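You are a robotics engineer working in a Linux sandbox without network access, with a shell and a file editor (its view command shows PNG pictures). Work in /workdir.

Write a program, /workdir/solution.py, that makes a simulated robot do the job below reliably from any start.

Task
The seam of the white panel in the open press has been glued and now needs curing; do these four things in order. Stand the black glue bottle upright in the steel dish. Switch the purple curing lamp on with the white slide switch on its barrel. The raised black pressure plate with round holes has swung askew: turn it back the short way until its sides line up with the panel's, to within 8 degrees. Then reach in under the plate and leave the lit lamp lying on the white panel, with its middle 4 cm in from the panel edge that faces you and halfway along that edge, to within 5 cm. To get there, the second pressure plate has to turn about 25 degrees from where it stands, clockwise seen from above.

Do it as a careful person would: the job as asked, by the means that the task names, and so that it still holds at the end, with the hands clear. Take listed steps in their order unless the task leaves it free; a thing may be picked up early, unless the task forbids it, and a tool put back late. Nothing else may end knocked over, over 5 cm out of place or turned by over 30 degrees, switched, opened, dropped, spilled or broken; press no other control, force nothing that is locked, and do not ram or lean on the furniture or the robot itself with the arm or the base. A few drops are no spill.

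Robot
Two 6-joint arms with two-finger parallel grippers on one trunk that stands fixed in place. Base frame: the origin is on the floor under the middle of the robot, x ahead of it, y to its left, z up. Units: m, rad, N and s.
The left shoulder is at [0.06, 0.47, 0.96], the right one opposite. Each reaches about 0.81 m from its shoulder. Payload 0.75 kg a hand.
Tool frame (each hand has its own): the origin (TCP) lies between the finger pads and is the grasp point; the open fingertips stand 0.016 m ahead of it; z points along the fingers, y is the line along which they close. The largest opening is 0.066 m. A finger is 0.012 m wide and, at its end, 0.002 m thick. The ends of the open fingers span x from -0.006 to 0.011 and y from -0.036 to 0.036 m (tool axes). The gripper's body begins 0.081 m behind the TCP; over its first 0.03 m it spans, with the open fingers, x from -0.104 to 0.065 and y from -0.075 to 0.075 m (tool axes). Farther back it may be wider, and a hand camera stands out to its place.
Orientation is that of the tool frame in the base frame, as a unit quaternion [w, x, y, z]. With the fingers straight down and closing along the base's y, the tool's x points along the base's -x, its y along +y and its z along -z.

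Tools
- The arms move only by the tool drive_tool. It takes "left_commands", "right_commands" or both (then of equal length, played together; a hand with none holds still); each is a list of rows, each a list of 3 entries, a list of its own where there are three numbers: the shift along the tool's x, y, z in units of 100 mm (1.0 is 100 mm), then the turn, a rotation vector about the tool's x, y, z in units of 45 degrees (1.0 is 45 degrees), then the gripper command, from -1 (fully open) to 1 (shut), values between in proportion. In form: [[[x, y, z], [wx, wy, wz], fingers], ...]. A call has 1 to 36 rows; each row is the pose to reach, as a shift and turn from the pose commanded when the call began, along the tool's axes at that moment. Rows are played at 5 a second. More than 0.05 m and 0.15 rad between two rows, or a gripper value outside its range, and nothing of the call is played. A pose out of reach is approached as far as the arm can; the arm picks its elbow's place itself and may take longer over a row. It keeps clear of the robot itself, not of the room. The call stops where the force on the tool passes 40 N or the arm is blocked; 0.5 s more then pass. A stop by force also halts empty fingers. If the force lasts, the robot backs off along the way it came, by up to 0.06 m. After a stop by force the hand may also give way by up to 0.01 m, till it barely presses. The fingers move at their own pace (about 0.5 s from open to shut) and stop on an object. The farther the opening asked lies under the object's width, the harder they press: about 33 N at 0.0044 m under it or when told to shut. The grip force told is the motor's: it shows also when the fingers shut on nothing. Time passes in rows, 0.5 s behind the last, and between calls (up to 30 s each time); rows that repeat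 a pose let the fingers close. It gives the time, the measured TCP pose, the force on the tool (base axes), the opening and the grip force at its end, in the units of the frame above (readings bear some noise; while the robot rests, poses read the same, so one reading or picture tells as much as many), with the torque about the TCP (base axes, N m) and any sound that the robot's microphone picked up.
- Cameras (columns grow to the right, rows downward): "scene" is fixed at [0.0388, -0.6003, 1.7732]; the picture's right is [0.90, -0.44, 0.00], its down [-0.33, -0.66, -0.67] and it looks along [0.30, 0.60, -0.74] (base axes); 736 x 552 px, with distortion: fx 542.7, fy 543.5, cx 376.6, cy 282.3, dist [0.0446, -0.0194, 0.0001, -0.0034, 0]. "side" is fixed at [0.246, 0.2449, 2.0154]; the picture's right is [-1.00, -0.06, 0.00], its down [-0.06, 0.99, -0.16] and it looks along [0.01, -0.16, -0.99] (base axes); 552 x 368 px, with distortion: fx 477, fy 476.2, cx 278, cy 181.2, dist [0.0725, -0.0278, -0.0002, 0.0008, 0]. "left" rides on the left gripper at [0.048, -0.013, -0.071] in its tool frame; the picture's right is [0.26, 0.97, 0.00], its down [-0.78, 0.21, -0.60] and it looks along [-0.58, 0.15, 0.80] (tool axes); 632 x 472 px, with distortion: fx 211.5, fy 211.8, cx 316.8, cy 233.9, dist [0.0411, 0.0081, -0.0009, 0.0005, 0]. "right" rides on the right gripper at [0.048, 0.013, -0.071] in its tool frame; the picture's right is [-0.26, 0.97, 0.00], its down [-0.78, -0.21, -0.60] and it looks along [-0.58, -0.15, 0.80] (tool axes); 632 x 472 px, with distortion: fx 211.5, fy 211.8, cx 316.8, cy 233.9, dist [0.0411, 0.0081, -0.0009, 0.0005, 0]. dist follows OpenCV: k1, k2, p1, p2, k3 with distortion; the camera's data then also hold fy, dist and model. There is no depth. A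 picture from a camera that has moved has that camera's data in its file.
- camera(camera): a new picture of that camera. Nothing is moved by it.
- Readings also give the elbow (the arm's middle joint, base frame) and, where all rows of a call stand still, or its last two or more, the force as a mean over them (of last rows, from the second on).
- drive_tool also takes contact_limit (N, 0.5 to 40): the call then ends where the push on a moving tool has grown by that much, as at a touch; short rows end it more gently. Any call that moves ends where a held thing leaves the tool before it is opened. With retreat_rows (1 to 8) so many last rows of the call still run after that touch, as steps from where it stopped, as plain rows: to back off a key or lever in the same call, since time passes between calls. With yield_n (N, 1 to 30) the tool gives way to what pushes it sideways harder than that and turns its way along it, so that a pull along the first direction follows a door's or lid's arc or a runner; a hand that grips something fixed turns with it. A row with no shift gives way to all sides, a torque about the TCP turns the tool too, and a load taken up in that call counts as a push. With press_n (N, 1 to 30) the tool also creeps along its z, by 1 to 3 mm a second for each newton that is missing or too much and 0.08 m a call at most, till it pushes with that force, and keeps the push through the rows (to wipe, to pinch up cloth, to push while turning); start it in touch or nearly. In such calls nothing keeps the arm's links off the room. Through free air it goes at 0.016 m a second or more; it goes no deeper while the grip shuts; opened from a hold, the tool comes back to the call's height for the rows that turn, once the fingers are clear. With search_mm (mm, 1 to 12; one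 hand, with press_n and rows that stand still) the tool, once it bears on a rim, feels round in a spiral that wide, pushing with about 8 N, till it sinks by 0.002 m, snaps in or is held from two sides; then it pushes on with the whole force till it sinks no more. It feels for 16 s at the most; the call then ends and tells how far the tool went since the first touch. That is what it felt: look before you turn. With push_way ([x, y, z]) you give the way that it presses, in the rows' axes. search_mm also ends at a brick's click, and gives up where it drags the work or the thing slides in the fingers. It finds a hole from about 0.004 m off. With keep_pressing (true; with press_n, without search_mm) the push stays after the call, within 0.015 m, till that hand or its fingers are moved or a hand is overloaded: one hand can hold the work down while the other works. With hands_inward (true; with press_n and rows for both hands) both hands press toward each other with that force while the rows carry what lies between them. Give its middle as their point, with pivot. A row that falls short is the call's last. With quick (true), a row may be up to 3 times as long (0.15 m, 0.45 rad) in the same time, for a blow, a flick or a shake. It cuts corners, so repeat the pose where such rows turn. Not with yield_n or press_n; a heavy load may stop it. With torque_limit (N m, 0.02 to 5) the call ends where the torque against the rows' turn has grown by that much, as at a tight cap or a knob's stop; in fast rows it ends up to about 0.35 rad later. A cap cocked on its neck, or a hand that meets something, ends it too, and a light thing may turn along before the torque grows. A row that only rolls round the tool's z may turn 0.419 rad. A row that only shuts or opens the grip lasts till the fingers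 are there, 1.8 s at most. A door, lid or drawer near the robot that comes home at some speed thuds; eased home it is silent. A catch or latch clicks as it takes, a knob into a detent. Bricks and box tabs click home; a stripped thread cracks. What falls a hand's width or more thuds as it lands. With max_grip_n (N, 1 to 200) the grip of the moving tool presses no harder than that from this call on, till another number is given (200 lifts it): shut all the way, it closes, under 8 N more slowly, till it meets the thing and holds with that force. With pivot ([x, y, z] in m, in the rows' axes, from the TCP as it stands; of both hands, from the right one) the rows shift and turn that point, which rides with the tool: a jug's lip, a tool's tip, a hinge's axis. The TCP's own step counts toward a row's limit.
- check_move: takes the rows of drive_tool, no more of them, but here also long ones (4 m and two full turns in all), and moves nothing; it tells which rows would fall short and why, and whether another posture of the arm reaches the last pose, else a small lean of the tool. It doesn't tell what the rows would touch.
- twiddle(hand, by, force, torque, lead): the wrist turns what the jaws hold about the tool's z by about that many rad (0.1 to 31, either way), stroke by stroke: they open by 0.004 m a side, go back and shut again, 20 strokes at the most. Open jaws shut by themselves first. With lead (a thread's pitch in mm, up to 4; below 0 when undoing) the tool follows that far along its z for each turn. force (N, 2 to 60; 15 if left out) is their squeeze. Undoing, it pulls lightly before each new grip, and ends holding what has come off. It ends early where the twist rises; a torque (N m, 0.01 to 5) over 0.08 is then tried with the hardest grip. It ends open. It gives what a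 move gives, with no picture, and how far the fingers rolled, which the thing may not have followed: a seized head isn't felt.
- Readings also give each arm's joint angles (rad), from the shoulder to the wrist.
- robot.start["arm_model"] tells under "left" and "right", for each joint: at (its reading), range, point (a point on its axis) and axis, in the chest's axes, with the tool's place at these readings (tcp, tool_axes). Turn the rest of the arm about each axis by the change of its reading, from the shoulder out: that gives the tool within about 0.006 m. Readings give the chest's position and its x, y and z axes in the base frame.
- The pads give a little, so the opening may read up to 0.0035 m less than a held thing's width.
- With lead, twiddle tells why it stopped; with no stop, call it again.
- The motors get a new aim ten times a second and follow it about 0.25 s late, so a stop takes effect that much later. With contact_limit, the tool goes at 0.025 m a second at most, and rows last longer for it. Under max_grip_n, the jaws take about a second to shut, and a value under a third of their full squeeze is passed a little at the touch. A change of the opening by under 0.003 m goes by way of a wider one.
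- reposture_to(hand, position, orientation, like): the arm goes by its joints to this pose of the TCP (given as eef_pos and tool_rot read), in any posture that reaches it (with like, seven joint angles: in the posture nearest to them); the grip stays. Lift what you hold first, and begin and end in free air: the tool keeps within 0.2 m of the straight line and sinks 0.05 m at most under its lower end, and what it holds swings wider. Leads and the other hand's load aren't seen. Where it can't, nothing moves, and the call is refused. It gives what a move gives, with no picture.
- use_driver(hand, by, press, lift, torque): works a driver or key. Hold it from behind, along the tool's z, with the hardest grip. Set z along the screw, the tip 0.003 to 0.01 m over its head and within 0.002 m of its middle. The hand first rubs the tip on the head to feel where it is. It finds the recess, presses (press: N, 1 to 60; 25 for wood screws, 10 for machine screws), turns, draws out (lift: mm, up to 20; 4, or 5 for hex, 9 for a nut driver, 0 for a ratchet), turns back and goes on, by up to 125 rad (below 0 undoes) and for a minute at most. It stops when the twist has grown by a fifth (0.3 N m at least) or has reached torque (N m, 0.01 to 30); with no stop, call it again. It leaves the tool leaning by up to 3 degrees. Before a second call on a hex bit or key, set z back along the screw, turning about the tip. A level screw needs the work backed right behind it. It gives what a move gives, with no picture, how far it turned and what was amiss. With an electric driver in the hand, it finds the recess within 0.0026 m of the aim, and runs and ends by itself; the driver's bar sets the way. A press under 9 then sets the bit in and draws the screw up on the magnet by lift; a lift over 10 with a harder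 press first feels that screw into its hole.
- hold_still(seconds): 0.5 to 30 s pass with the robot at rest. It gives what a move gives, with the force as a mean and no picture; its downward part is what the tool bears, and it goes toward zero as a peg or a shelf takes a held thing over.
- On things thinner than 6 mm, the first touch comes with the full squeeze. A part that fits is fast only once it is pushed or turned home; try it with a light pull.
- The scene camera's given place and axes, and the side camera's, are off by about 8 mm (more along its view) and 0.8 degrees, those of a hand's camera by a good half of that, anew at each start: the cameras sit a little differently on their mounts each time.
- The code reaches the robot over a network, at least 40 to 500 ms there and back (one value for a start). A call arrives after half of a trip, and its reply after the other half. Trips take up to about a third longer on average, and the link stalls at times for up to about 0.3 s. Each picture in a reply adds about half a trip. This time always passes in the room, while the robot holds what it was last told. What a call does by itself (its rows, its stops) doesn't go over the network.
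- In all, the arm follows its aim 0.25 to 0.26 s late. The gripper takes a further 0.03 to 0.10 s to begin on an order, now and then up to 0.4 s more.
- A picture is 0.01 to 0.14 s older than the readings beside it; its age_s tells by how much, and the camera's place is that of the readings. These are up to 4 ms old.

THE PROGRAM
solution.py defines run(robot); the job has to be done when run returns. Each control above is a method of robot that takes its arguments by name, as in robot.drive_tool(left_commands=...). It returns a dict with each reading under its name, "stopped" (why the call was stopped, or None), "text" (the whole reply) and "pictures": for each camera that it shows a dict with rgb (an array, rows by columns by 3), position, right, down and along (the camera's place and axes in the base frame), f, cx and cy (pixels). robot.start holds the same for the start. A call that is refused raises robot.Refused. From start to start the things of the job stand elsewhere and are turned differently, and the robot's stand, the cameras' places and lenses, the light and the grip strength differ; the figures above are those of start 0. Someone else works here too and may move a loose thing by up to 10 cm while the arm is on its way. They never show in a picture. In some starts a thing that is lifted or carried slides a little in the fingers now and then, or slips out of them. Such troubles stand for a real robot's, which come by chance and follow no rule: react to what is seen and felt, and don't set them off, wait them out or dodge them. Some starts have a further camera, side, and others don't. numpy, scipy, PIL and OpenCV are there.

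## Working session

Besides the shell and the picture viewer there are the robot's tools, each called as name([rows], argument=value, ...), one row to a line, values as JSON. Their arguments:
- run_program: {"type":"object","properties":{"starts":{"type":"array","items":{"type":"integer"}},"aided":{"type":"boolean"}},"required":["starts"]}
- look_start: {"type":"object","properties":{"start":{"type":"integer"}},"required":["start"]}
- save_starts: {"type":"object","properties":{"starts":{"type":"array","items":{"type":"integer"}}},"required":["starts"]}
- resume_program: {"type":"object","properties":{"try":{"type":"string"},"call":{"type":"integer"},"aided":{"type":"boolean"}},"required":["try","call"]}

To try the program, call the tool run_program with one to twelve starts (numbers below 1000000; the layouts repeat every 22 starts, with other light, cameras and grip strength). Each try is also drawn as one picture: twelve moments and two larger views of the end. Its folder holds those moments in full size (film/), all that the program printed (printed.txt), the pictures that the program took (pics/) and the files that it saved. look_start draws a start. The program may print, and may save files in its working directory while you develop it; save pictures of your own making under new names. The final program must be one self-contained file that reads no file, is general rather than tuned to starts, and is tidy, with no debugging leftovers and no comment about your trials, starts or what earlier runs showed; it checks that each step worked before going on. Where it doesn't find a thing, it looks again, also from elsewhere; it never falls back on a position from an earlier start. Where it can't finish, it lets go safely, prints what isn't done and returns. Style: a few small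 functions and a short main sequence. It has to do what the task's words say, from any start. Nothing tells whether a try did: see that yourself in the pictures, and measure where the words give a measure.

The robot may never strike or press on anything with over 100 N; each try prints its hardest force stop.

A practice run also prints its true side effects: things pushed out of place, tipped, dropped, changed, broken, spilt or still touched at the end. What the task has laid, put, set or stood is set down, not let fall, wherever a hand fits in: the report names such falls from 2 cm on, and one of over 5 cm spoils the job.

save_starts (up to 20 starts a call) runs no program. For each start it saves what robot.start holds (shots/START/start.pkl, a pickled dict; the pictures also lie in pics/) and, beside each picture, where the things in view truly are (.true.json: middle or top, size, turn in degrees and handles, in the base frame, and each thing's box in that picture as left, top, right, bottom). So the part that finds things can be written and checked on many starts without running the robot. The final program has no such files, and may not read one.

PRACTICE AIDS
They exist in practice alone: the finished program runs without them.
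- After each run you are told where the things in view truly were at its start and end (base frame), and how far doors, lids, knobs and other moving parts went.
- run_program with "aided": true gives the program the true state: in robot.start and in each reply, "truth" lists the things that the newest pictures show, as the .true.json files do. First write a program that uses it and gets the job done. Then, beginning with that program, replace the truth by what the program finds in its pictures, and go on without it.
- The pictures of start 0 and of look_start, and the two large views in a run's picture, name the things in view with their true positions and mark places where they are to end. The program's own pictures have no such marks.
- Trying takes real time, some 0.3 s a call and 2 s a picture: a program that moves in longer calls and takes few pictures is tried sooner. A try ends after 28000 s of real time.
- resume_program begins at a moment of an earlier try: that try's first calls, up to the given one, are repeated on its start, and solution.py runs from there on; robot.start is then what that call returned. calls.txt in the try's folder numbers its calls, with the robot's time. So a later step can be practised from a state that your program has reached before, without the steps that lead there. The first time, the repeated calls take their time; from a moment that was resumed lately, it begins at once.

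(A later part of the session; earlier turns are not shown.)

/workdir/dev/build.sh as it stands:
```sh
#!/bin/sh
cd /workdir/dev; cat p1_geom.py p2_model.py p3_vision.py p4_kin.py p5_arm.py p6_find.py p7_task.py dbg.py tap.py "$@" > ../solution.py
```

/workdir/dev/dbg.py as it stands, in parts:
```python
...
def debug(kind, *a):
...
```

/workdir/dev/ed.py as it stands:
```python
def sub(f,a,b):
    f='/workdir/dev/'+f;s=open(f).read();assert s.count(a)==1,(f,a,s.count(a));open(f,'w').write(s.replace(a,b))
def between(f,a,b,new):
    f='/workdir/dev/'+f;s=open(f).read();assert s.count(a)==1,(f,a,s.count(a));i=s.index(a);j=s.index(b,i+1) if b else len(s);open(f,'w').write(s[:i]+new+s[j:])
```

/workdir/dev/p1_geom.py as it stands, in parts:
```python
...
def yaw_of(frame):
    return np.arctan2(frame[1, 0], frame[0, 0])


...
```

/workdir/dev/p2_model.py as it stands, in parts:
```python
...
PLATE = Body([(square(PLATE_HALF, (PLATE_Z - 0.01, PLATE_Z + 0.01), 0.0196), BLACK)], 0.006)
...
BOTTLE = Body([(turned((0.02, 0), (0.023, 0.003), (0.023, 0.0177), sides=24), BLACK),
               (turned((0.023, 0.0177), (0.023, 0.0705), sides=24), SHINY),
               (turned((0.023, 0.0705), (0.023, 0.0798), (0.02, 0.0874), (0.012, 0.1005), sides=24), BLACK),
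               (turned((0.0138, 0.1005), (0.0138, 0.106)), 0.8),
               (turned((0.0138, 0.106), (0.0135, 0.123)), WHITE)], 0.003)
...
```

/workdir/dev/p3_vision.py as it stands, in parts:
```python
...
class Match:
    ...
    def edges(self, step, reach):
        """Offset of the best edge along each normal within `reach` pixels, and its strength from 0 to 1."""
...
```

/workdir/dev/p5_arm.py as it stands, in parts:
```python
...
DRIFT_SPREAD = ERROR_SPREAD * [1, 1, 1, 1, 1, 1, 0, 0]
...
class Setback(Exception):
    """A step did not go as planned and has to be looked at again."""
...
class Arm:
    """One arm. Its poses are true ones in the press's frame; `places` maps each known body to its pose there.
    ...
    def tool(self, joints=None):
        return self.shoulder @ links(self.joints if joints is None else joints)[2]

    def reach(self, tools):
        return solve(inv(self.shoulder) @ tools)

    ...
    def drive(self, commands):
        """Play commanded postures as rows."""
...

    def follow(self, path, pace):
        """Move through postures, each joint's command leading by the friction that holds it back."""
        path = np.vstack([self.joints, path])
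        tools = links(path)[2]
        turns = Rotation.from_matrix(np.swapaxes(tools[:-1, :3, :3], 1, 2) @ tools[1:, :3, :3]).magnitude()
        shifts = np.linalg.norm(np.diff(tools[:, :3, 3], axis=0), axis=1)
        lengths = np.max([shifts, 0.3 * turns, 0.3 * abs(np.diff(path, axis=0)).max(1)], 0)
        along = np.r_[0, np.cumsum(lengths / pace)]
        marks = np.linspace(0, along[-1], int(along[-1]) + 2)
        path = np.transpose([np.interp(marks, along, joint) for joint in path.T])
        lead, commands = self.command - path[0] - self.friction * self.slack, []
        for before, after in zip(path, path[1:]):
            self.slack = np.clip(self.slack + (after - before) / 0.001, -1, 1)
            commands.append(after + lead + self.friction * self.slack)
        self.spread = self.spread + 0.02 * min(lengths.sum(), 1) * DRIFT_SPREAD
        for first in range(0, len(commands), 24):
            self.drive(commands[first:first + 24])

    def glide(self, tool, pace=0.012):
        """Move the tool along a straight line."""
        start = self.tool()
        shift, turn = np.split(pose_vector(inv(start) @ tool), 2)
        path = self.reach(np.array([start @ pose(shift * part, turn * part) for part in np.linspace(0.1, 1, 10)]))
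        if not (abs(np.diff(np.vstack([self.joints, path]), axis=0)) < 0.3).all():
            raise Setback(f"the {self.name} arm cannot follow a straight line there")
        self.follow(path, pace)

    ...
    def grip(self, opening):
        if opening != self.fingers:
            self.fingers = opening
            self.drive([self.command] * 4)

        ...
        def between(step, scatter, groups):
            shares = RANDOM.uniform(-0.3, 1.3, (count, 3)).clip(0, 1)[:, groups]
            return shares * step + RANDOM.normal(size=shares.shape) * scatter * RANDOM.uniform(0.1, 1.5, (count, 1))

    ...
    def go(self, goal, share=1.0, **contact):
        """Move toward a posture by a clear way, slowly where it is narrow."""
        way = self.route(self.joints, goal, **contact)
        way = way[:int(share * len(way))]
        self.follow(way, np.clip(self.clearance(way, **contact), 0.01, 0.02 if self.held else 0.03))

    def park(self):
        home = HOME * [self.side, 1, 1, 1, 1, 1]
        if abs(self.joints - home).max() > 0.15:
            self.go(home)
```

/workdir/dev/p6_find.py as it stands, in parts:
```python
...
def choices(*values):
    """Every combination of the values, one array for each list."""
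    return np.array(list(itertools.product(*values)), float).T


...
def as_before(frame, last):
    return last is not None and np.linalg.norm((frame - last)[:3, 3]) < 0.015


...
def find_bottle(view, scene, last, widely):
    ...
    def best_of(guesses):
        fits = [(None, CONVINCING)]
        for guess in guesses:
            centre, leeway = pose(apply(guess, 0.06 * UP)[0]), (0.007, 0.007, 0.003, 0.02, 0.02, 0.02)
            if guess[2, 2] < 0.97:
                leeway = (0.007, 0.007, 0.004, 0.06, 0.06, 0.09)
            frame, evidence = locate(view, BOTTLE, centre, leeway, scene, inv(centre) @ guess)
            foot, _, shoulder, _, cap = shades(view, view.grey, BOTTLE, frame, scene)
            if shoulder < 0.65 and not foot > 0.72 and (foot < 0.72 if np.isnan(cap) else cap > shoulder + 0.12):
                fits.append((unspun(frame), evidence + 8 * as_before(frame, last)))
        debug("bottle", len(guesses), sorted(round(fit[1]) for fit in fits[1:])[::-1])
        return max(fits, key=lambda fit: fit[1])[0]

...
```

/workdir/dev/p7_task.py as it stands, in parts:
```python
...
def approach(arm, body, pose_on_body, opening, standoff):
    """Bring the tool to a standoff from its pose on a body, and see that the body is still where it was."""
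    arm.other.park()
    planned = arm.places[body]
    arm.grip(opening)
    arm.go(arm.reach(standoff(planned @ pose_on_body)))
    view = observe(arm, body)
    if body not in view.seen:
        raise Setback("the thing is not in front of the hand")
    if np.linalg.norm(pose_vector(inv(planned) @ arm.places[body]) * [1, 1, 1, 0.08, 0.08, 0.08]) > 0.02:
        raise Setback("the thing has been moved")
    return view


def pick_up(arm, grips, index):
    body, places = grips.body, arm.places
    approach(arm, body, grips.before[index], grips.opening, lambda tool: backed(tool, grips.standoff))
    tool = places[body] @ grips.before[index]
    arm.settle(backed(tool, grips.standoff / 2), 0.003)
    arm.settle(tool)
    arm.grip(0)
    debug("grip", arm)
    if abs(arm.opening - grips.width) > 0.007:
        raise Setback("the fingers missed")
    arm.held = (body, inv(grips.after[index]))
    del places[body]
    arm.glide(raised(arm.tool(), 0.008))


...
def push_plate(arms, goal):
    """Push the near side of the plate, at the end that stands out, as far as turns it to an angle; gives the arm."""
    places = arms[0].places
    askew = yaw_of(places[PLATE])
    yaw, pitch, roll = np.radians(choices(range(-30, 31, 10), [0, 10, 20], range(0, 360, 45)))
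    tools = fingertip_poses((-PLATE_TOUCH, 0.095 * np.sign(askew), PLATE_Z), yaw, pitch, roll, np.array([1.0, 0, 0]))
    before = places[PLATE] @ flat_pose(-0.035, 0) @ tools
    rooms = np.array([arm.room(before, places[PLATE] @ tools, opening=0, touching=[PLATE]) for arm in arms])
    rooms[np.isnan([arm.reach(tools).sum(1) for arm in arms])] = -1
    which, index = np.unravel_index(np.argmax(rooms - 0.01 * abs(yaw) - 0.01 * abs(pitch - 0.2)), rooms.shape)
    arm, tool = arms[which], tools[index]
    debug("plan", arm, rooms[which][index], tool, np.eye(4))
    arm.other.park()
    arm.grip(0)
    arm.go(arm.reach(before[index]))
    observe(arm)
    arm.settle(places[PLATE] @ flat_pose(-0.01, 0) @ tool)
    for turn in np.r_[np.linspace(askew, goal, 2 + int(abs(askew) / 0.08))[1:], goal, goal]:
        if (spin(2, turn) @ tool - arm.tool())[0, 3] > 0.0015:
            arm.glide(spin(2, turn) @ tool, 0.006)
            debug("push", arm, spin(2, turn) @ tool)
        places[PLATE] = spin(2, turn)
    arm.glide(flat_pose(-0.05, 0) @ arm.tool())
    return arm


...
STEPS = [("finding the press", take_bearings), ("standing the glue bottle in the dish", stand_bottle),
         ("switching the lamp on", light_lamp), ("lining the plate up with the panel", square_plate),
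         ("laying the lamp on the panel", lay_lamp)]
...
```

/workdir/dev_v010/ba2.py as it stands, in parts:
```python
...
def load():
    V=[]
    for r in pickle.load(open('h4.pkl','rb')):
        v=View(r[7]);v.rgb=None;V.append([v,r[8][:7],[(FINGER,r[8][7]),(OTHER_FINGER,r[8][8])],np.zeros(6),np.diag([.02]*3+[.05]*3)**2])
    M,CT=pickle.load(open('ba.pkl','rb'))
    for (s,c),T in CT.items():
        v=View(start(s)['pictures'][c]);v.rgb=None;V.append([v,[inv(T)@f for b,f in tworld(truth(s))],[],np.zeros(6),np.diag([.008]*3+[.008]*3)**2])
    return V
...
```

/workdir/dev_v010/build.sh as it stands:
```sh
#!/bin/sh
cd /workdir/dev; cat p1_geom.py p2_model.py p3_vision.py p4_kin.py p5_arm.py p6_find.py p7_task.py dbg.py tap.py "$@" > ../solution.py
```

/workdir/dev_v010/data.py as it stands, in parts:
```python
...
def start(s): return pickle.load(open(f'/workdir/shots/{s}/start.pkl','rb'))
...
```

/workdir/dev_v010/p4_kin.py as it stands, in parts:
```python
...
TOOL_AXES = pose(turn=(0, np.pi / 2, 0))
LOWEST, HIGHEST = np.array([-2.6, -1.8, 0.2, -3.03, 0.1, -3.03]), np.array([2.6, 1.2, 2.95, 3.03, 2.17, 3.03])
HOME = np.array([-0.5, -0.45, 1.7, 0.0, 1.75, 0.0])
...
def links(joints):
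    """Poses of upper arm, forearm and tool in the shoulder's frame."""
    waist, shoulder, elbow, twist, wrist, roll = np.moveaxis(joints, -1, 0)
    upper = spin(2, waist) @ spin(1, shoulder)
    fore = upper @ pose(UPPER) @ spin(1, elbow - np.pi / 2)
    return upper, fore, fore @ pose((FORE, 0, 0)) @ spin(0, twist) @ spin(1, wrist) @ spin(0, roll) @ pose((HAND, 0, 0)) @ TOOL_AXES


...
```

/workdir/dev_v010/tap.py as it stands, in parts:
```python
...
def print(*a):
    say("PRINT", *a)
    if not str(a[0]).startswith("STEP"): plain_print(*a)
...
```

```bash
cd /workdir; cat runs/011_start8/say.txt | grep -v "^    " | grep -v "^settle\|^route\|^push" | cut -c1-200 | sed -n '/laying the lamp/,$p'; echo ------; cat runs/011_start9/say.txt | grep -v "^settle\|^route\|^push" | cut -c1-200 | grep -B22 -A22 "not in front"
```

```text
PRINT STEP laying the lamp on the panel
look 28 r [-0.288 -0.012  0.901] [ -39.   34. -180.] d 5.0 1.4 118 0.83
  seen lamp [-0.203 -0.079  0.802] 28.5 1.0
plan right 25 [-0.258 -0.108  0.823] [29. 75.  0.] to [-0.23 -0.15  0.8 ] 100
look 29 r [-0.263 -0.111  0.866] [28. 75. -0.] d 3.6 0.8 64 0.78
  seen lamp [-0.203 -0.082  0.799] 28.8 1.0
grip 0.0256
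look 30 r [-0.255 -0.111  0.828] [29. 75.  1.] d 1.0 0.1 35 0.83
hand [115.7, 118.2] [1.4, -0.0, 0.4, 0.4, -0.5, 0.5]
look 31 r [-0.241 -0.138  0.831] [80. 77.  8.] d 0.0 0.0 26 0.68
hand [149.0, 148.9] [0.1, -0.0, 0.4, 0.2, -0.3, -0.2]
look 32 r [-0.222 -0.207  0.839] [104.  76.   2.] d 2.0 0.5 52 0.76
hand [123.4, 123.5] [0.0, -0.0, -0.3, 0.0, 0.1, 0.0]
down [1.9 1.1 0.7] 11
look 33 r [-0.217 -0.208  0.824] [101.  75.   0.] d 2.2 0.4 53 0.94
hand [126.6, 126.6] [-0.1, -0.0, 0.1, -0.1, 0.2, -0.1]
  seen bottle [-0.201  0.302  0.816] 0.0 1.0
look 34 r [-0.223 -0.206  0.937] [100.  65.   0.] d 1.6 0.2 104 0.67
  seen lamp [-0.227 -0.145  0.802] 99.8 1.0
  seen dish [-0.202  0.308  0.8  ] 0.0 1.0
plan right 15 [-0.216 -0.204  0.82 ] [100.  40.   0.] to [-0.098  0.     0.986] 0
look 35 r [-0.216 -0.235  0.844] [102.  40.   4.] d 3.6 1.4 68 0.76
  seen lamp [-0.228 -0.147  0.8  ] 99.5 1.0
grip 0.0255
look 36 r [-0.218 -0.206  0.827] [100.  40.   0.] d 0.0 0.0 28 0.9
hand [68.3, 61.4] [0.9, -0.1, -0.4, -0.0, -1.0, -0.0]
STOPPED t: 362.8
left_eef_pos: [0.2591, 0.3491, 1.1644]
left_tool_rot: [0.093, 0.259, 0.96, -0.059]
left_contact_force: [-0.6, -0.2, 0.2]
left_moment: [0.01, 0.01, 0.01]
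left_opening: 0.0655
left_grip_force: 0.0
left_joint angles: [0.482, -0.49, 0.0, 1.698, 0.075, 1.726, -0.028]
left_elbow: [-0.0191, 0.5111, 1.2529]
right_eef_pos: [0.2576, -0.1953, 0.9011]
right_tool_rot: [-0.2, 0.689, -0.65, -0.249]
righ
PRINT Setback: the right arm was stopped: stopped in row 16 (right hand): the held thing left the tool; the commanded pose is now the measured one.
look 37 r [-0.248 -0.191  0.903] [100.  52.   9.] d 0.0 0.0 24 0.58
look 38 r [-0.241 -0.222  0.916] [100.  51.   0.] d 0.7 0.7 79 0.6
  seen lamp [-0.262 -0.143  0.799] 110.7 1.0
plan right 11 [-0.241 -0.2    0.818] [111.  44.  -0.] to [-0.098  0.     0.986] 0
look 39 r [-0.231 -0.228  0.846] [111.  44.   1.] d 0.4 0.3 57 0.6
  seen lamp [-0.262 -0.144  0.801] 111.0 1.0
grip 0.0255
look 40 r [-0.239 -0.199  0.829] [111.  44.  -1.] d 0.0 0.0 28 0.73
hand [83.9, 83.9] [1.2, -0.1, 1.1, -0.2, -0.5, -0.5]
look 41 r [-0.27  -0.163  1.04 ] [48. 51. -3.] d 5.2 1.3 138 0.84
hand [88.9, 87.7] [-0.6, 0.0, 0.7, 0.0, 4.8, 0.1]
  seen dish [-0.202  0.302  0.8  ] 0.0 1.0
look 42 r [-0.212 -0.056  1.054] [19. 47. -7.] d 3.6 0.3 160 0.84
hand [93.3, 93.3] [0.1, -0.0, -0.0, 0.2, 0.4, 0.1]
look 43 r [-1.590e-01  1.000e-03  1.022e+00] [ 0. 39.  1.] d 0.9 0.2 82 0.93
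hand [86.7, 86.7] [-0.1, -0.1, 0.3, -0.2, -0.2, 0.1]
down [ 1.3  0.7 -0.7] 17
look 44 r [-1.590e-01  1.000e-03  1.007e+00] [-0. 39. -0.] d 0.4 0.0 63 0.84
hand [84.7, 88.7] [0.1, 0.1, -0.3, -0.0, 0.1, 0.0]
look 45 r [-0.253 -0.05   1.162] [20. 50.  0.] d 1.0 0.5 267 0.86
  seen lamp [-0.099  0.002  0.987] 0.0 1.0
  seen plate [0. 0. 0.] -1.6 1.0
------
    dish 0.76 [-0.15, 0.38] 0.5
  seen dish [-0.148  0.382  0.8  ] 0.0 1.0
    bottle 1 [32]
  seen bottle [-0.144  0.381  0.814] 0.0 1.0
    plate 0 26.5
PRINT STEP switching the lamp on
look 10 r [-0.257 -0.035  1.012] [38. 65. -2.] d 1.4 0.2 250 0.84
    lamp [92, 62]
  seen lamp [-0.181  0.027  0.801] -5.4 1.0
    dish 0.42 [-0.04, -0.08] 0.21
    bottle 1 []
    plate 42 24.8
  seen plate [0. 0. 0.] 24.8 1.0
plan left -1000 [-0.178  0.027  0.852] [-5. 50. -0.] to [-0.181  0.027  0.801] -5
plan right 20 [-0.243  0.033  0.822] [ -5.  75. 180.] to [-0.23 -0.25  0.8 ] 100
look 11 r [-0.25   0.033  0.867] [ -6.  75. 179.] d 0.8 0.1 31 0.78
    lamp [126, 118]
    lamp [131, 127, 125, 125, 124, 123, 119, 117]
    lamp []
    dish 0.23 [-0.22, 0.04] 0.52
    bottle 1 []
    plate 0 24.8
PRINT Setback: the thing is not in front of the hand.
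look 12 r [-0.313  0.024  0.907] [ -1.  35. 179.] d 1.5 0.5 86 0.82
    lamp [49, 1]
  seen lamp [-0.18   0.029  0.8  ] -5.5 1.0
    dish 0.86 [-0.15, 0.38] 0.41
  seen dish [-0.15  0.38  0.8 ] 0.0 1.0
    bottle 1 []
    plate 0 24.8
plan left -1000 [-0.176  0.029  0.85 ] [-5. 50. -0.] to [-0.18   0.029  0.8  ] -5
plan right 20 [-0.242  0.035  0.821] [ -5.  75. 180.] to [-0.23 -0.25  0.8 ] 100
look 13 r [-0.254  0.037  0.866] [  -4.   75. -179.] d 0.0 0.0 30 0.76
    lamp [128, 93]
  seen lamp [-0.18   0.026  0.799] -5.3 1.0
    dish 0.21 [-0.22, 0.04] 0.47
    bottle 1 []
    plate 0 24.8
grip 0.0256
look 14 r [-0.244  0.031  0.821] [ -9.  75. 176.] d 0.0 0.0 10 0.62
hand [112.0, 120.1] [1.7, -0.1, -1.5, 0.5, -0.1, -0.6]
    dish 0.09 [-0.24, 0.04] 0.3
    bottle 1 []
    plate 0 24.8
look 15 r [-0.195 -0.217  0.973] [ -6.  71. -57.] d 1.6 0.4 77 0.72
```

```bash
cd /workdir; cat > dev/el.py <<'E'
import pickle,sys,glob,numpy as np
np.set_printoptions(linewidth=220,suppress=True,precision=2)
D=[]
for f in sorted(glob.glob('/workdir/runs/01*/log.pkl')):
    st,L=pickle.load(open(f,'rb'));step='';m={}
    for c in L:
        if c[0]=='say' and c[1].startswith('PRINT STEP'): step=c[1][11:18]
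        if c[0]=='drive_tool':
            h='right' if 'right_commands' in c[1] else 'left';r=c[2];q=np.delete(r[h+'_joint angles'],2)
            D.append((*q,np.linalg.norm(r[h+'_contact_force'])));m[step]=min(m.get(step,9),q[2])
    print(f[14:26],{k:round(v,2) for k,v in m.items()})
D=np.array(D);np.save('/workdir/dev/el.npy',D)
for j,edges in((2,np.r_[.2,.5,.6,.7,.8,.9,1,1.2,1.5,2,2.3,2.5,2.7,3]),(4,np.r_[0,.2,.3,.4,.6,1,2.2])):
  for a,b in zip(edges,edges[1:]):
    s=D[(D[:,j]>=a)&(D[:,j]<b),6]
    if len(s):print(j,a,b,len(s),np.percentile(s,[50,90,100]))
E
python3 dev/el.py
```

```text
010_start1/l {'the glu': np.float64(1.7), 'the lam': np.float64(0.95), 'the pla': np.float64(0.57)}
010_start2/l {'the glu': np.float64(1.7), 'the lam': np.float64(0.74), 'the pla': np.float64(0.78)}
010_start3/l {'the glu': np.float64(0.87)}
010_start4/l {'the glu': np.float64(1.7), 'the lam': np.float64(0.94), 'the pla': np.float64(0.55)}
010_start5/l {'the glu': np.float64(1.7), 'the lam': np.float64(0.75), 'the pla': np.float64(1.18)}
010_start6/l {'the glu': np.float64(1.7), 'the lam': np.float64(1.18), 'the pla': np.float64(1.05)}
011_start10/ {'finding': np.float64(1.7), 'standin': np.float64(1.69), 'switchi': np.float64(1.18), 'lining ': np.float64(0.56), 'laying ': np.float64(0.74)}
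011_start11/ {'finding': np.float64(1.69), 'standin': np.float64(1.16), 'switchi': np.float64(1.7), 'lining ': np.float64(0.7), 'laying ': np.float64(1.17)}
011_start12/ {'finding': np.float64(1.7), 'standin': np.float64(1.07), 'switchi': np.float64(1.73), 'lining ': np.float64(0.61), 'laying ': np.float64(0.99)}
011_start7/l {'finding': np.float64(1.7), 'standin': np.float64(0.51), 'switchi': np.float64(1.7), 'lining ': np.float64(0.74), 'laying ': np.float64(1.17)}
011_start8/l {'finding': np.float64(1.7), 'standin': np.float64(0.97), 'switchi': np.float64(1.56), 'lining ': np.float64(0.53), 'laying ': np.float64(0.94)}
011_start9/l {'finding': np.float64(1.7), 'standin': np.float64(1.51), 'switchi': np.float64(1.7), 'lining ': np.float64(1.18), 'laying ': np.float64(1.55)}
2 0.5 0.6 10 [32.2  35.39 35.49]
2 0.6 0.7 15 [26.75 31.97 36.  ]
2 0.7 0.8 13 [ 9.8  28.76 32.62]
2 0.8 0.9 17 [19.46 28.56 37.54]
2 0.9 1.0 25 [24.9  28.91 30.64]
2 1.0 1.2 60 [20.28 25.74 29.1 ]
2 1.2 1.5 127 [15.25 22.61 31.36]
2 1.5 2.0 380 [12.96 19.55 32.88]
2 2.0 2.3 443 [10.43 18.47 32.67]
2 2.3 2.5 275 [ 8.15 14.34 26.65]
2 2.5 2.7 106 [10.41 17.79 30.01]
4 0.2 0.3 17 [12.94 20.98 22.78]
4 0.3 0.4 92 [11.84 25.3  29.45]
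4 0.4 0.6 202 [10.3  18.17 30.31]
4 0.6 1.0 589 [10.18 19.5  32.88]
4 1.0 2.2 571 [12.49 25.01 37.54]
```

```bash
cd /workdir; cp -r dev dev_v011; cd dev; cat sim.py mock.py; cat ../runs/011_start8/printed.txt; grep -n "left the tool" ../runs/01*/printed.txt | cut -c1-200; grep -B6 "STOPPED" ../runs/010_start6/say.txt | cut -c1-150 | grep -v "^    "
```

```text
# offline planning test with perfect perception
from mock import *
import types
g=load('p6_find.py','p7_task.py','dbg.py');globals().update(g)
S=types.SimpleNamespace()
def observe(arm,*w):
    arm.calibrated=True
    for b,f in S.true.items():
        if b not in arm.places and b not in S.taken: arm.places[b]=f
    return types.SimpleNamespace(seen=list(FINDERS),pose=arm.tool()@arm.mount)
def grip(s,o):
    if o==s.fingers: return
    s.fingers=o;s.drive([s.command]*4)
    if o==0:
        for b,w in((BOTTLE,.045),(LAMP,.024)):
            if b in s.places and b.distance(apply(inv(s.places[b]),s.tool()[:3,3]),.03)[0]<.002: s.opening=s.fingers=w;S.taken.add(b)
def press_down(s,t,e,l):
    s.glide(t);S.on=S.on or e>10;return s.command
def cm(s,v): return inv(s.tool())@s.places[STAND]@v.pose
g.update(observe=observe,switch_is_on=lambda *a:S.on,fit_press=lambda *a:(100,inv(S.true[STAND]),np.radians(25)),FRICTION=np.full(6,1e-5))
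Arm.grip=grip;Arm.press_down=press_down;Arm.calibrated_mount=cm
def one(n,jitter=None,verbose=False):
    rb=Mock(g,n%22);S.true=true_places(rb.start['truth']);S.taken=set();S.on=False;del LOG[:]
    if jitter: jitter(S.true)
    g['print']=lambda *a:say('PRINT',*a);t=time.time()
    try: g['run'](rb)
    except Exception as e: say('PRINT crash',repr(e))
    L=[e[1] for e in LOG if e[0]=='say']
    if verbose: print('\n'.join(l for l in L if not l.startswith(('settle','push'))))
    print(n,f'{time.time()-t:.0f}s rows {rb.rows}',' '.join({'plan':lambda w:w[1][0]+w[2],'route':lambda w:'' if w[1]=='0.022' else '('+w[1][3:]+')','PRINT':lambda w:'|' if w[1]=='STEP' else ' '.join(w[1:])}[l.split()[0]](l.split()) for l in L if l.startswith(('plan','PRINT','route'))).replace('  ',' '),flush=True)
if __name__=='__main__':
    for n in map(int,sys.argv[1:]): one(n,verbose=len(sys.argv)==2)
import sys,copy,json,time
import numpy as np
from data import start
def load(*files):
    g={}
    exec(compile(''.join(open('/workdir/dev/'+f).read() for f in ('p1_geom.py','p2_model.py','p3_vision.py','p4_kin.py','p5_arm.py')+files),'/workdir/solution.py','exec'),g);return g
class Mock:
    class Refused(Exception): pass
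    def __init__(s,g,n):
        s.g=g;s.start=start(n);s.start['truth']=json.load(open(f'/workdir/shots/{n}/pics/000_scene.true.json'))['things']
        s.r={k:v for k,v in s.start.items() if k not in('pictures','truth')};s.r['stopped']=None;s.rows=0;s.calls=0
    def drive_tool(s,**k):
        g=s.g;s.calls+=1
        for h,m in(('left',-1),('right',1)):
            if h+'_commands' in k:
                sg=np.array([m,1,1,m,1,m]);T=g['links'](np.delete(s.r[h+'_joint angles'],2)*sg)[2];p=np.eye(4)
                assert len(k[h+'_commands'])<=36
                for a,b,c in k[h+'_commands']:
                    D=g['pose'](np.array(a)/10,np.array(b)*np.pi/4);d=g['pose_vector'](np.linalg.inv(p)@D);p=D;s.rows+=1
                    assert np.linalg.norm(d[:3])<.05 and np.linalg.norm(d[3:])<.15,d
                s.r[h+'_joint angles']=list(np.insert(g['solve'](T@D)*sg,2,0));s.r[h+'_opening']=(1-c)*.033
        return dict(s.r)
    def camera(s,camera): return dict(pictures=s.start['pictures'])
Setback: the right arm was stopped: stopped in row 17 (right hand): the held thing left the tool; the commanded pose is now the measured one.
Setback: the right arm was stopped: stopped in row 16 (right hand): the held thing left the tool; the commanded pose is now the measured one.
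../runs/010_start6/printed.txt:1:Setback: the right arm was stopped: stopped in row 13 (right hand): the held thing left the tool; the commanded pose is now the measured one.
../runs/011_start8/printed.txt:1:Setback: the right arm was stopped: stopped in row 17 (right hand): the held thing left the tool; the commanded pose is now the measured one.
../runs/011_start8/printed.txt:2:Setback: the right arm was stopped: stopped in row 16 (right hand): the held thing left the tool; the commanded pose is now the measured one.
look 12 r [-0.217 -0.046  0.822] [  36.   63. -179.] d 0.0 0.0 10 0.26
hand 55.32 [-1.42 -0.08 -2.1  -0.71 -2.15 -0.6 ]
route 0.022 7
STOPPED t: 130.9
--
hand 45.6 [-0.09 -0.2   0.83 -0.44  0.57 -0.1 ]
settle 0 2.6 [ 3. 16.  8.  2.  5.  6.]
down [2.1 1.4 1.4] 8
STOPPED t: 268.1
```

```bash
cd /workdir/dev; export OMP_NUM_THREADS=1 OPENBLAS_NUM_THREADS=1; python3 - <<'E'
from ed import *
between('p5_arm.py','    def follow(self, path, pace):','    def glide(','''    def follow(self, path, pace):
        """Move through postures, each joint's command leading by the friction that holds it back."""
        lead, commands = self.command - self.joints - self.friction * self.slack, [self.command]
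        for before, after in zip([self.joints, *path], path):
            self.slack = np.clip(self.slack + (after - before) / 0.001, -1, 1)
            commands.append(after + lead + self.friction * self.slack)
        tools = links(np.array(commands))[2]
        turns = Rotation.from_matrix(np.swapaxes(tools[:-1, :3, :3], 1, 2) @ tools[1:, :3, :3]).magnitude()
        shifts = np.linalg.norm(np.diff(tools[:, :3, 3], axis=0), axis=1)
        lengths = np.max([shifts, 0.3 * turns, 0.3 * abs(np.diff(commands, axis=0)).max(1)], 0)
        self.spread = self.spread + 0.02 * min(lengths.sum(), 1) * DRIFT_SPREAD
        along = np.r_[0, np.cumsum(lengths / pace)]
        marks = np.linspace(0, along[-1], int(along[-1]) + 2)[1:]
        rows = np.transpose([np.interp(marks, along, joint) for joint in np.transpose(commands)])
        for first in range(0, len(rows), 24):
            self.drive(rows[first:first + 24])

''')
sub('p4_kin.py','[-2.6, -1.8, 0.2, -3.03, 0.1, -3.03]','[-2.6, -1.8, 0.55, -3.03, 0.1, -3.03]')
sub('p7_task.py','''    rooms[np.isnan([arm.reach(tools).sum(1) for arm in arms])] = -1
    which, index = np.unravel_index(np.argmax(rooms - 0.01 * abs(yaw) - 0.01 * abs(pitch - 0.2)), rooms.shape)
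''','''    stretch = np.nan_to_num([np.maximum(1.3 - arm.reach(tools)[:, 2], 0) for arm in arms], nan=10)
    which, index = np.unravel_index(np.argmax(rooms - 0.03 * stretch - 0.01 * abs(yaw) - 0.01 * abs(pitch - 0.2)), rooms.shape)
''')
sub('p7_task.py','''    askew = yaw_of(places[PLATE])
    yaw, pitch, roll = np.radians(choices(range(-30, 31, 10)''','''    askew = yaw_of(places[PLATE])
    for arm in arms:
        arm.park()
    yaw, pitch, roll = np.radians(choices(range(-30, 31, 10)''')
sub('p7_task.py','''    arm.other.park()
    arm.grip(0)
    arm.go(arm.reach(before[index]))''','''    arm.grip(0)
    arm.go(arm.reach(before[index]))''')
sub('p6_find.py','''evidence + 8 * as_before(frame, last)))
        debug("lamp"''','''evidence + 16 * as_before(frame, last)))
        debug("lamp"''')
E
grep -n "def as_before" -A3 p6_find.py; sed -i 's/a\[1\]:/a[1]:/' dbg.py; (python3 sim.py 0 1 2 3 4 5 6 7 8 9 10 > s1.txt 2>&1 & python3 sim.py 11 12 13 14 15 16 17 18 19 20 21 > s2.txt 2>&1; wait); cat s1.txt s2.txt
```

```text
106:def as_before(frame, last):
107-    return last is not None and np.linalg.norm((frame - last)[:3, 3]) < 0.015
108-
109-
0 9s rows 648 | | l37   | r20 | l30  | r22  r18  
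1 12s rows 702 | | l16  | l-17 (14) r13 (14)  r27 | l30  | r11 
2 12s rows 597 | | l19  | r16 | r30 | (14) r14 (14)  r13  
3 9s rows 672 | | l23   | l22 | l30  |  l6  r14  
4 9s rows 748 | | l33   | l-31 r9  r30 | l30  | r18 
5 8s rows 561 | | l37  | l-9 r11  r30 | l30 | r18  
6 12s rows 709 | | l17   | l-1000 (14) r17 (14) r27 | r30 | r11  
7 9s rows 607 | | l17   | r30 | r30 | r27  r18  
8 8s rows 587 | | l37   | r15 | l30  | r21  r14 
9 10s rows 634 | | l37   | l-1000 r20  r30 | r30 |  r11  
10 19s rows 574 | | l27    | r30 | l30  | r25  r13  
11 9s rows 675 | | l21   | l-1000 r15 r27 | r30 | r11  
12 10s rows 642 | | l37   | r13 | l30  | r19   r18  
13 12s rows 576 | | (14) l20 (14)  | r21 | r30 | r27  r19  
14 10s rows 617 | | l37   | r30 | l30  | r29  r19  
15 10s rows 644 | | l37   | r21 | l30  | r20  (14) r18  
16 8s rows 684 | | l17   | l-1000 r0  r30 | l30  | r11  
17 10s rows 660 | | l37   | l11 | l30  | r12   r18  
18 8s rows 579 | | l6   | r20 | l30  | (14) r14  
19 7s rows 499 | | l32   | r30 | r30 | (08) r19 
20 12s rows 585 | | (08) l13 (08)  | r30 | r30 | r19  (14) r18  
21 8s rows 596 | | l37   | r25 | l30  | r28  r18  
```

```bash
cd /workdir/dev; cat > x2.py <<'E'

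# fault injection: the bottle leaves the fingers part of the way through its first carry
STEPS[:] = STEPS[:2]
plain_follow, DROP = Arm.follow, [True]
def follow(self, path, pace):
    if self.held and self.held[0] is BOTTLE and DROP[0] and len(path) > 12:
        DROP[0] = False
        share = 0.35 + (sum(self.robot.start["left_eef_pos"]) * 7919 % 1) * 0.6
        plain_follow(self, path[:int(share * len(path))], pace)
        print("DROP", (self.tool() @ self.held[1])[:3, 3].round(3))
        self.grip(0.056); self.grip(0)
        raise Setback("injected")
    plain_follow(self, path, pace)
Arm.follow = follow
E
./build.sh x2.py
```

```text
(no output)
```

run_program(starts=[0,2,5,10], aided=true)

```text
start 0: the program crashed; ended at 27 s after 15 calls; force stops 0; side effects: glue is still touched; picture: runs/012_start0/film.png
truly, at the start (base frame, m): glue bottle middle [0.302, 0.158, 0.861], turned -55.0 degrees; kitting dish middle [0.42, 0.308, 0.821], turned 135.0 degrees; curing lamp switch middle [0.314, -0.14, 0.83], slid to 0.0 (shut 0.0, open 0.008); second pressure plate middle [0.504, -0.007, 1.109], turned to 25.0 degrees (shut 0.0, open 360.0); curing lamp middle [0.322, -0.14, 0.813], turned 178.0 degrees; finished cover panel middle [0.504, -0.007, 0.981], turned 0.0 degrees; second full-turn button middle [0.532, 0.469, 1.223], slid to -0.0 (shut 0.0, open 0.004); second speed switch middle [0.54, 0.554, 1.227], turned to 90.0 degrees (shut 0.0, open 90.0); lid middle [0.302, 0.158, 0.918], turned -55.0 degrees; second front lifting shoe middle [0.504, -0.147, 0.968], slid to -0.0 (shut 0.0, open 0.022); second back lifting shoe middle [0.504, 0.133, 0.968], slid to -0.0 (shut 0.0, open 0.022)
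truly, at the end (base frame, m): glue bottle middle [0.301, 0.159, 0.863], turned -55.0 degrees; kitting dish middle [0.42, 0.308, 0.821], turned 135.0 degrees; curing lamp switch middle [0.314, -0.14, 0.83], slid to 0.0 (shut 0.0, open 0.008); second pressure plate middle [0.504, -0.007, 1.109], turned to 25.0 degrees (shut 0.0, open 360.0); curing lamp middle [0.322, -0.14, 0.813], turned 178.0 degrees; finished cover panel middle [0.504, -0.007, 0.981], turned 0.0 degrees; lid middle [0.302, 0.158, 0.92], turned -55.0 degrees; second left lifting shoe middle [0.364, -0.007, 0.968], slid to -0.0 (shut 0.0, open 0.022); second back lifting shoe middle [0.504, 0.133, 0.968], slid to -0.0 (shut 0.0, open 0.022); second turntable middle [0.504, -0.007, 0.944], turned to 0.0 degrees (shut 0.0, open 360.0); second front lifting shoe middle [0.504, -0.147, 0.968], slid to -0.0 (shut 0.0, open 0.022); second press ram middle [0.502, -0.007, 1.217], slid to 0.11 (shut -0.008, open 0.11)
truly, parts that move: curing lamp switch slides from 0 (shut) to 8 (open) mm: 0 at the start, 0 to 0 on the way, 0 at the end; second pressure plate turns from 0 (shut) to 360 (open) degrees: 25 at the start, 25 to 25 on the way, 25 at the end; second full-turn button slides from 0 (shut) to 4 (open) mm: -0 at the start, -0 to -0 on the way, -0 at the end; second speed switch turns from 0 (shut) to 90 (open) degrees: 90 at the start, 90 to 90 on the way, 90 at the end; second front lifting shoe slides from 0 (shut) to 22 (open) mm: -0 at the start, -0 to -0 on the way, -0 at the end; second back lifting shoe slides from 0 (shut) to 22 (open) mm: -0 at the start, -0 to -0 on the way, -0 at the end; second left lifting shoe slides from 0 (shut) to 22 (open) mm: -0 at the start, -0 to -0 on the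 way, -0 at the end; second press ram slides from -8 (shut) to 110 (open) mm: 110 at the start, 110 to 110 on the way, 110 at the end
Traceback (most recent call last):
  File "solution.py", line 1495, in run
    plain_run(Tap(robot))
    ~~~~~~~~~^^^^^^^^^^^^
  File "solution.py", line 1420, in run
    if not carry_out(step, arms):
           ~~~~~~~~~^^^^^^^^^^^^
  File "solution.py", line 1399, in carry_out
    if step(arms):
       ~~~~^^^^^^
  File "solution.py", line 1204, in stand_bottle
    if not move(arms, BOTTLE_GRIPS, in_dish, 0.002):
           ~~~~^^^^^^^^^^^^^^^^^^^^^^^^^^^^^^^^^^^^
  File "solution.py", line 1181, in move
    put_down(plan[0], grips, goals_now)
    ~~~~~~~~^^^^^^^^^^^^^^^^^^^^^^^^^^^
  File "solution.py", line 1165, in put_down
    arm.go(arm.reach(above), 0.6 if arm.miss(above) > 0.16 else 1, floor=TABLE_Z)
    ~~~~~~^^^^^^^^^^^^^^^^^^^^^^^^^^^^^^^^^^^^^^^^^^^^^^^^^^^^^^^^^^^^^^^^^^^^^^^
  File "solution.py", line 698, in go
    self.follow(way, np.clip(self.clearance(way, **contact), 0.01, 0.02 if self.held else 0.03))
    ~~~~~~~~~~~^^^^^^^^^^^^^^^^^^^^^^^^^^^^^^^^^^^^^^^^^^^^^^^^^^^^^^^^^^^^^^^^^^^^^^^^^^^^^^^^^
  File "solution.py", line 1507, in follow
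    plain_follow(self, path[:int(share * len(path))], pace)
    ~~~~~~~~~~~~^^^^^^^^^^^^^^^^^^^^^^^^^^^^^^^^^^^^^^^^^^^
  File "solution.py", line 604, in follow
    along = np.r_[0, np.cumsum(lengths / pace)]
                               ~~~~~~~~^~~~~~
ValueError: operands could not be broadcast together with shapes (20,) (22,)

start 2: the program crashed; ended at 52 s after 18 calls; force stops 0; side effects: glue is still touched; picture: runs/012_start2/film.png
truly, at the start (base frame, m): glue bottle middle [0.383, 0.091, 0.861], turned 29.0 degrees; kitting dish middle [0.36, 0.246, 0.821], turned 152.0 degrees; curing lamp switch middle [0.307, -0.053, 0.83], slid to 0.0 (shut 0.0, open 0.008); second pressure plate middle [0.504, -0.057, 1.109], turned to 25.0 degrees (shut 0.0, open 360.0); curing lamp middle [0.304, -0.046, 0.813], turned -67.0 degrees; finished cover panel middle [0.504, -0.057, 0.981], turned 0.0 degrees; second full-turn button middle [0.532, 0.419, 1.223], slid to -0.0 (shut 0.0, open 0.004); second speed switch middle [0.54, 0.504, 1.227], turned to 90.0 degrees (shut 0.0, open 90.0); second front lifting shoe middle [0.504, -0.197, 0.968], slid to -0.0 (shut 0.0, open 0.022); lid middle [0.383, 0.091, 0.918], turned 29.0 degrees; second back lifting shoe middle [0.504, 0.083, 0.968], slid to -0.0 (shut 0.0, open 0.022)
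truly, at the end (base frame, m): glue bottle middle [0.38, 0.091, 0.862], turned 29.0 degrees; kitting dish middle [0.36, 0.246, 0.821], turned 152.0 degrees; curing lamp switch middle [0.307, -0.053, 0.83], slid to 0.0 (shut 0.0, open 0.008); second pressure plate middle [0.504, -0.057, 1.109], turned to 25.0 degrees (shut 0.0, open 360.0); curing lamp middle [0.304, -0.046, 0.813], turned -67.0 degrees; finished cover panel middle [0.504, -0.057, 0.981], turned 0.0 degrees; lid middle [0.381, 0.091, 0.919], turned 29.0 degrees; second back lifting shoe middle [0.504, 0.083, 0.968], slid to -0.0 (shut 0.0, open 0.022); second left lifting shoe middle [0.364, -0.057, 0.968], slid to -0.0 (shut 0.0, open 0.022); second turntable middle [0.504, -0.057, 0.944], turned to 0.0 degrees (shut 0.0, open 360.0); second front lifting shoe middle [0.504, -0.197, 0.968], slid to -0.0 (shut 0.0, open 0.022); second press ram middle [0.502, -0.057, 1.217], slid to 0.11 (shut -0.008, open 0.11)
truly, parts that move: curing lamp switch slides from 0 (shut) to 8 (open) mm: 0 at the start, 0 to 0 on the way, 0 at the end; second pressure plate turns from 0 (shut) to 360 (open) degrees: 25 at the start, 25 to 25 on the way, 25 at the end; second full-turn button slides from 0 (shut) to 4 (open) mm: -0 at the start, -0 to -0 on the way, -0 at the end; second speed switch turns from 0 (shut) to 90 (open) degrees: 90 at the start, 90 to 90 on the way, 90 at the end; second front lifting shoe slides from 0 (shut) to 22 (open) mm: -0 at the start, -0 to -0 on the way, -0 at the end; second back lifting shoe slides from 0 (shut) to 22 (open) mm: -0 at the start, -0 to -0 on the way, -0 at the end; second left lifting shoe slides from 0 (shut) to 22 (open) mm: -0 at the start, -0 to -0 on the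 way, -0 at the end; second press ram slides from -8 (shut) to 110 (open) mm: 110 at the start, 110 to 110 on the way, 110 at the end
Traceback (most recent call last):
  File "solution.py", line 1495, in run
    plain_run(Tap(robot))
    ~~~~~~~~~^^^^^^^^^^^^
  File "solution.py", line 1420, in run
    if not carry_out(step, arms):
           ~~~~~~~~~^^^^^^^^^^^^
  File "solution.py", line 1399, in carry_out
    if step(arms):
       ~~~~^^^^^^
  File "solution.py", line 1204, in stand_bottle
    if not move(arms, BOTTLE_GRIPS, in_dish, 0.002):
           ~~~~^^^^^^^^^^^^^^^^^^^^^^^^^^^^^^^^^^^^
  File "solution.py", line 1181, in move
    put_down(plan[0], grips, goals_now)
    ~~~~~~~~^^^^^^^^^^^^^^^^^^^^^^^^^^^
  File "solution.py", line 1165, in put_down
    arm.go(arm.reach(above), 0.6 if arm.miss(above) > 0.16 else 1, floor=TABLE_Z)
    ~~~~~~^^^^^^^^^^^^^^^^^^^^^^^^^^^^^^^^^^^^^^^^^^^^^^^^^^^^^^^^^^^^^^^^^^^^^^^
  File "solution.py", line 698, in go
    self.follow(way, np.clip(self.clearance(way, **contact), 0.01, 0.02 if self.held else 0.03))
    ~~~~~~~~~~~^^^^^^^^^^^^^^^^^^^^^^^^^^^^^^^^^^^^^^^^^^^^^^^^^^^^^^^^^^^^^^^^^^^^^^^^^^^^^^^^^
  File "solution.py", line 1507, in follow
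    plain_follow(self, path[:int(share * len(path))], pace)
    ~~~~~~~~~~~~^^^^^^^^^^^^^^^^^^^^^^^^^^^^^^^^^^^^^^^^^^^
  File "solution.py", line 604, in follow
    along = np.r_[0, np.cumsum(lengths / pace)]
                               ~~~~~~~~^~~~~~
ValueError: operands could not be broadcast together with shapes (14,) (22,)

start 5: the program crashed; ended at 25 s after 15 calls; force stops 0; side effects: glue is still touched; picture: runs/012_start5/film.png
truly, at the start (base frame, m): glue bottle middle [0.271, 0.14, 0.861], turned 99.0 degrees; kitting dish middle [0.401, 0.392, 0.821], turned -88.0 degrees; curing lamp switch middle [0.356, -0.1, 0.83], slid to 0.0 (shut 0.0, open 0.008); second pressure plate middle [0.504, 0.043, 1.109], turned to 25.0 degrees (shut 0.0, open 360.0); curing lamp middle [0.358, -0.092, 0.813], turned -108.0 degrees; finished cover panel middle [0.504, 0.043, 0.981], turned 0.0 degrees; second speed switch middle [0.54, 0.604, 1.227], turned to 90.0 degrees (shut 0.0, open 90.0); second zero button middle [0.532, 0.689, 1.223], slid to -0.0 (shut 0.0, open 0.004); lid middle [0.271, 0.14, 0.918], turned 99.0 degrees
truly, at the end (base frame, m): glue bottle middle [0.271, 0.14, 0.867], turned 98.0 degrees; kitting dish middle [0.401, 0.392, 0.821], turned -88.0 degrees; curing lamp switch middle [0.356, -0.1, 0.83], slid to 0.0 (shut 0.0, open 0.008); second pressure plate middle [0.504, 0.043, 1.109], turned to 25.0 degrees (shut 0.0, open 360.0); curing lamp middle [0.358, -0.092, 0.813], turned -108.0 degrees; finished cover panel middle [0.504, 0.043, 0.981], turned 0.0 degrees; lid middle [0.271, 0.14, 0.924], turned 98.0 degrees; second left lifting shoe middle [0.364, 0.043, 0.968], slid to -0.0 (shut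 0.0, open 0.022); second turntable middle [0.504, 0.043, 0.944], turned to 0.0 degrees (shut 0.0, open 360.0); second front lifting shoe middle [0.504, -0.097, 0.968], slid to -0.0 (shut 0.0, open 0.022); second press ram middle [0.502, 0.043, 1.217], slid to 0.11 (shut -0.008, open 0.11)
truly, parts that move: curing lamp switch slides from 0 (shut) to 8 (open) mm: 0 at the start, 0 to 0 on the way, 0 at the end; second pressure plate turns from 0 (shut) to 360 (open) degrees: 25 at the start, 25 to 25 on the way, 25 at the end; second speed switch turns from 0 (shut) to 90 (open) degrees: 90 at the start, 90 to 90 on the way, 90 at the end; second zero button slides from 0 (shut) to 4 (open) mm: -0 at the start, -0 to -0 on the way, -0 at the end; second left lifting shoe slides from 0 (shut) to 22 (open) mm: -0 at the start, -0 to -0 on the way, -0 at the end; second press ram slides from -8 (shut) to 110 (open) mm: 110 at the start, 110 to 110 on the way, 110 at the end; second turntable turns from 0 (shut) to 360 (open) degrees: 0 at the start, 0 to 0 on the way, 0 at the end; second back lifting shoe slides from 0 (shut) to 22 (open) mm: -0 at the start, -0 to -0 on the way, -0 at the end
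Traceback (most recent call last):
  File "solution.py", line 1495, in run
    plain_run(Tap(robot))
    ~~~~~~~~~^^^^^^^^^^^^
  File "solution.py", line 1420, in run
    if not carry_out(step, arms):
           ~~~~~~~~~^^^^^^^^^^^^
  File "solution.py", line 1399, in carry_out
    if step(arms):
       ~~~~^^^^^^
  File "solution.py", line 1204, in stand_bottle
    if not move(arms, BOTTLE_GRIPS, in_dish, 0.002):
           ~~~~^^^^^^^^^^^^^^^^^^^^^^^^^^^^^^^^^^^^
  File "solution.py", line 1181, in move
    put_down(plan[0], grips, goals_now)
    ~~~~~~~~^^^^^^^^^^^^^^^^^^^^^^^^^^^
  File "solution.py", line 1165, in put_down
    arm.go(arm.reach(above), 0.6 if arm.miss(above) > 0.16 else 1, floor=TABLE_Z)
    ~~~~~~^^^^^^^^^^^^^^^^^^^^^^^^^^^^^^^^^^^^^^^^^^^^^^^^^^^^^^^^^^^^^^^^^^^^^^^
  File "solution.py", line 698, in go
    self.follow(way, np.clip(self.clearance(way, **contact), 0.01, 0.02 if self.held else 0.03))
    ~~~~~~~~~~~^^^^^^^^^^^^^^^^^^^^^^^^^^^^^^^^^^^^^^^^^^^^^^^^^^^^^^^^^^^^^^^^^^^^^^^^^^^^^^^^^
  File "solution.py", line 1507, in follow
    plain_follow(self, path[:int(share * len(path))], pace)
    ~~~~~~~~~~~~^^^^^^^^^^^^^^^^^^^^^^^^^^^^^^^^^^^^^^^^^^^
  File "solution.py", line 604, in follow
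    along = np.r_[0, np.cumsum(lengths / pace)]
                               ~~~~~~~~^~~~~~
ValueError: operands could not be broadcast together with shapes (22,) (33,)

start 10: the program crashed; ended at 28 s after 15 calls; force stops 0; side effects: glue is still touched; picture: runs/012_start10/film.png
truly, at the start (base frame, m): glue bottle middle [0.316, 0.072, 0.861], turned -59.0 degrees; kitting dish middle [0.428, 0.228, 0.821], turned 101.0 degrees; curing lamp switch middle [0.242, -0.024, 0.83], slid to 0.0 (shut 0.0, open 0.008); second pressure plate middle [0.504, -0.007, 1.109], turned to 25.0 degrees (shut 0.0, open 360.0); curing lamp middle [0.241, -0.032, 0.813], turned 82.0 degrees; finished cover panel middle [0.504, -0.007, 0.981], turned 0.0 degrees; second front lifting shoe middle [0.504, -0.147, 0.968], slid to -0.0 (shut 0.0, open 0.022); second back lifting shoe middle [0.504, 0.133, 0.968], slid to -0.0 (shut 0.0, open 0.022)
truly, at the end (base frame, m): glue bottle middle [0.316, 0.074, 0.862], turned -58.0 degrees; kitting dish middle [0.428, 0.228, 0.821], turned 101.0 degrees; curing lamp switch middle [0.242, -0.024, 0.83], slid to 0.0 (shut 0.0, open 0.008); second pressure plate middle [0.504, -0.007, 1.109], turned to 25.0 degrees (shut 0.0, open 360.0); curing lamp middle [0.241, -0.032, 0.813], turned 82.0 degrees; finished cover panel middle [0.504, -0.007, 0.981], turned 0.0 degrees; lid middle [0.316, 0.073, 0.919], turned -58.0 degrees; second left lifting shoe middle [0.364, -0.007, 0.968], slid to -0.0 (shut 0.0, open 0.022); second turntable middle [0.504, -0.007, 0.944], turned to 0.0 degrees (shut 0.0, open 360.0); second back lifting shoe middle [0.504, 0.133, 0.968], slid to -0.0 (shut 0.0, open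 0.022); second front lifting shoe middle [0.504, -0.147, 0.968], slid to -0.0 (shut 0.0, open 0.022); second press ram middle [0.502, -0.007, 1.217], slid to 0.11 (shut -0.008, open 0.11)
truly, parts that move: curing lamp switch slides from 0 (shut) to 8 (open) mm: 0 at the start, 0 to 0 on the way, 0 at the end; second pressure plate turns from 0 (shut) to 360 (open) degrees: 25 at the start, 25 to 25 on the way, 25 at the end; second front lifting shoe slides from 0 (shut) to 22 (open) mm: -0 at the start, -0 to -0 on the way, -0 at the end; second back lifting shoe slides from 0 (shut) to 22 (open) mm: -0 at the start, -0 to -0 on the way, -0 at the end; second left lifting shoe slides from 0 (shut) to 22 (open) mm: -0 at the start, -0 to -0 on the way, -0 at the end; second press ram slides from -8 (shut) to 110 (open) mm: 110 at the start, 110 to 110 on the way, 110 at the end; second turntable turns from 0 (shut) to 360 (open) degrees: 0 at the start, 0 to 0 on the way, 0 at the end
Traceback (most recent call last):
  File "solution.py", line 1495, in run
    plain_run(Tap(robot))
    ~~~~~~~~~^^^^^^^^^^^^
  File "solution.py", line 1420, in run
    if not carry_out(step, arms):
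           ~~~~~~~~~^^^^^^^^^^^^
  File "solution.py", line 1399, in carry_out
    if step(arms):
       ~~~~^^^^^^
  File "solution.py", line 1204, in stand_bottle
    if not move(arms, BOTTLE_GRIPS, in_dish, 0.002):
           ~~~~^^^^^^^^^^^^^^^^^^^^^^^^^^^^^^^^^^^^
  File "solution.py", line 1181, in move
    put_down(plan[0], grips, goals_now)
    ~~~~~~~~^^^^^^^^^^^^^^^^^^^^^^^^^^^
  File "solution.py", line 1165, in put_down
    arm.go(arm.reach(above), 0.6 if arm.miss(above) > 0.16 else 1, floor=TABLE_Z)
    ~~~~~~^^^^^^^^^^^^^^^^^^^^^^^^^^^^^^^^^^^^^^^^^^^^^^^^^^^^^^^^^^^^^^^^^^^^^^^
  File "solution.py", line 698, in go
    self.follow(way, np.clip(self.clearance(way, **contact), 0.01, 0.02 if self.held else 0.03))
    ~~~~~~~~~~~^^^^^^^^^^^^^^^^^^^^^^^^^^^^^^^^^^^^^^^^^^^^^^^^^^^^^^^^^^^^^^^^^^^^^^^^^^^^^^^^^
  File "solution.py", line 1507, in follow
    plain_follow(self, path[:int(share * len(path))], pace)
    ~~~~~~~~~~~~^^^^^^^^^^^^^^^^^^^^^^^^^^^^^^^^^^^^^^^^^^^
  File "solution.py", line 604, in follow
    along = np.r_[0, np.cumsum(lengths / pace)]
                               ~~~~~~~~^~~~~~
ValueError: operands could not be broadcast together with shapes (20,) (43,)
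```

```bash
cd /workdir/dev; sed -i 's/plain_follow(self, path\[:int(share \* len(path))\], pace)/plain_follow(self, path[:int(share * len(path))], 0.015)/' x2.py; ./build.sh x2.py
```

```text
(no output)
```

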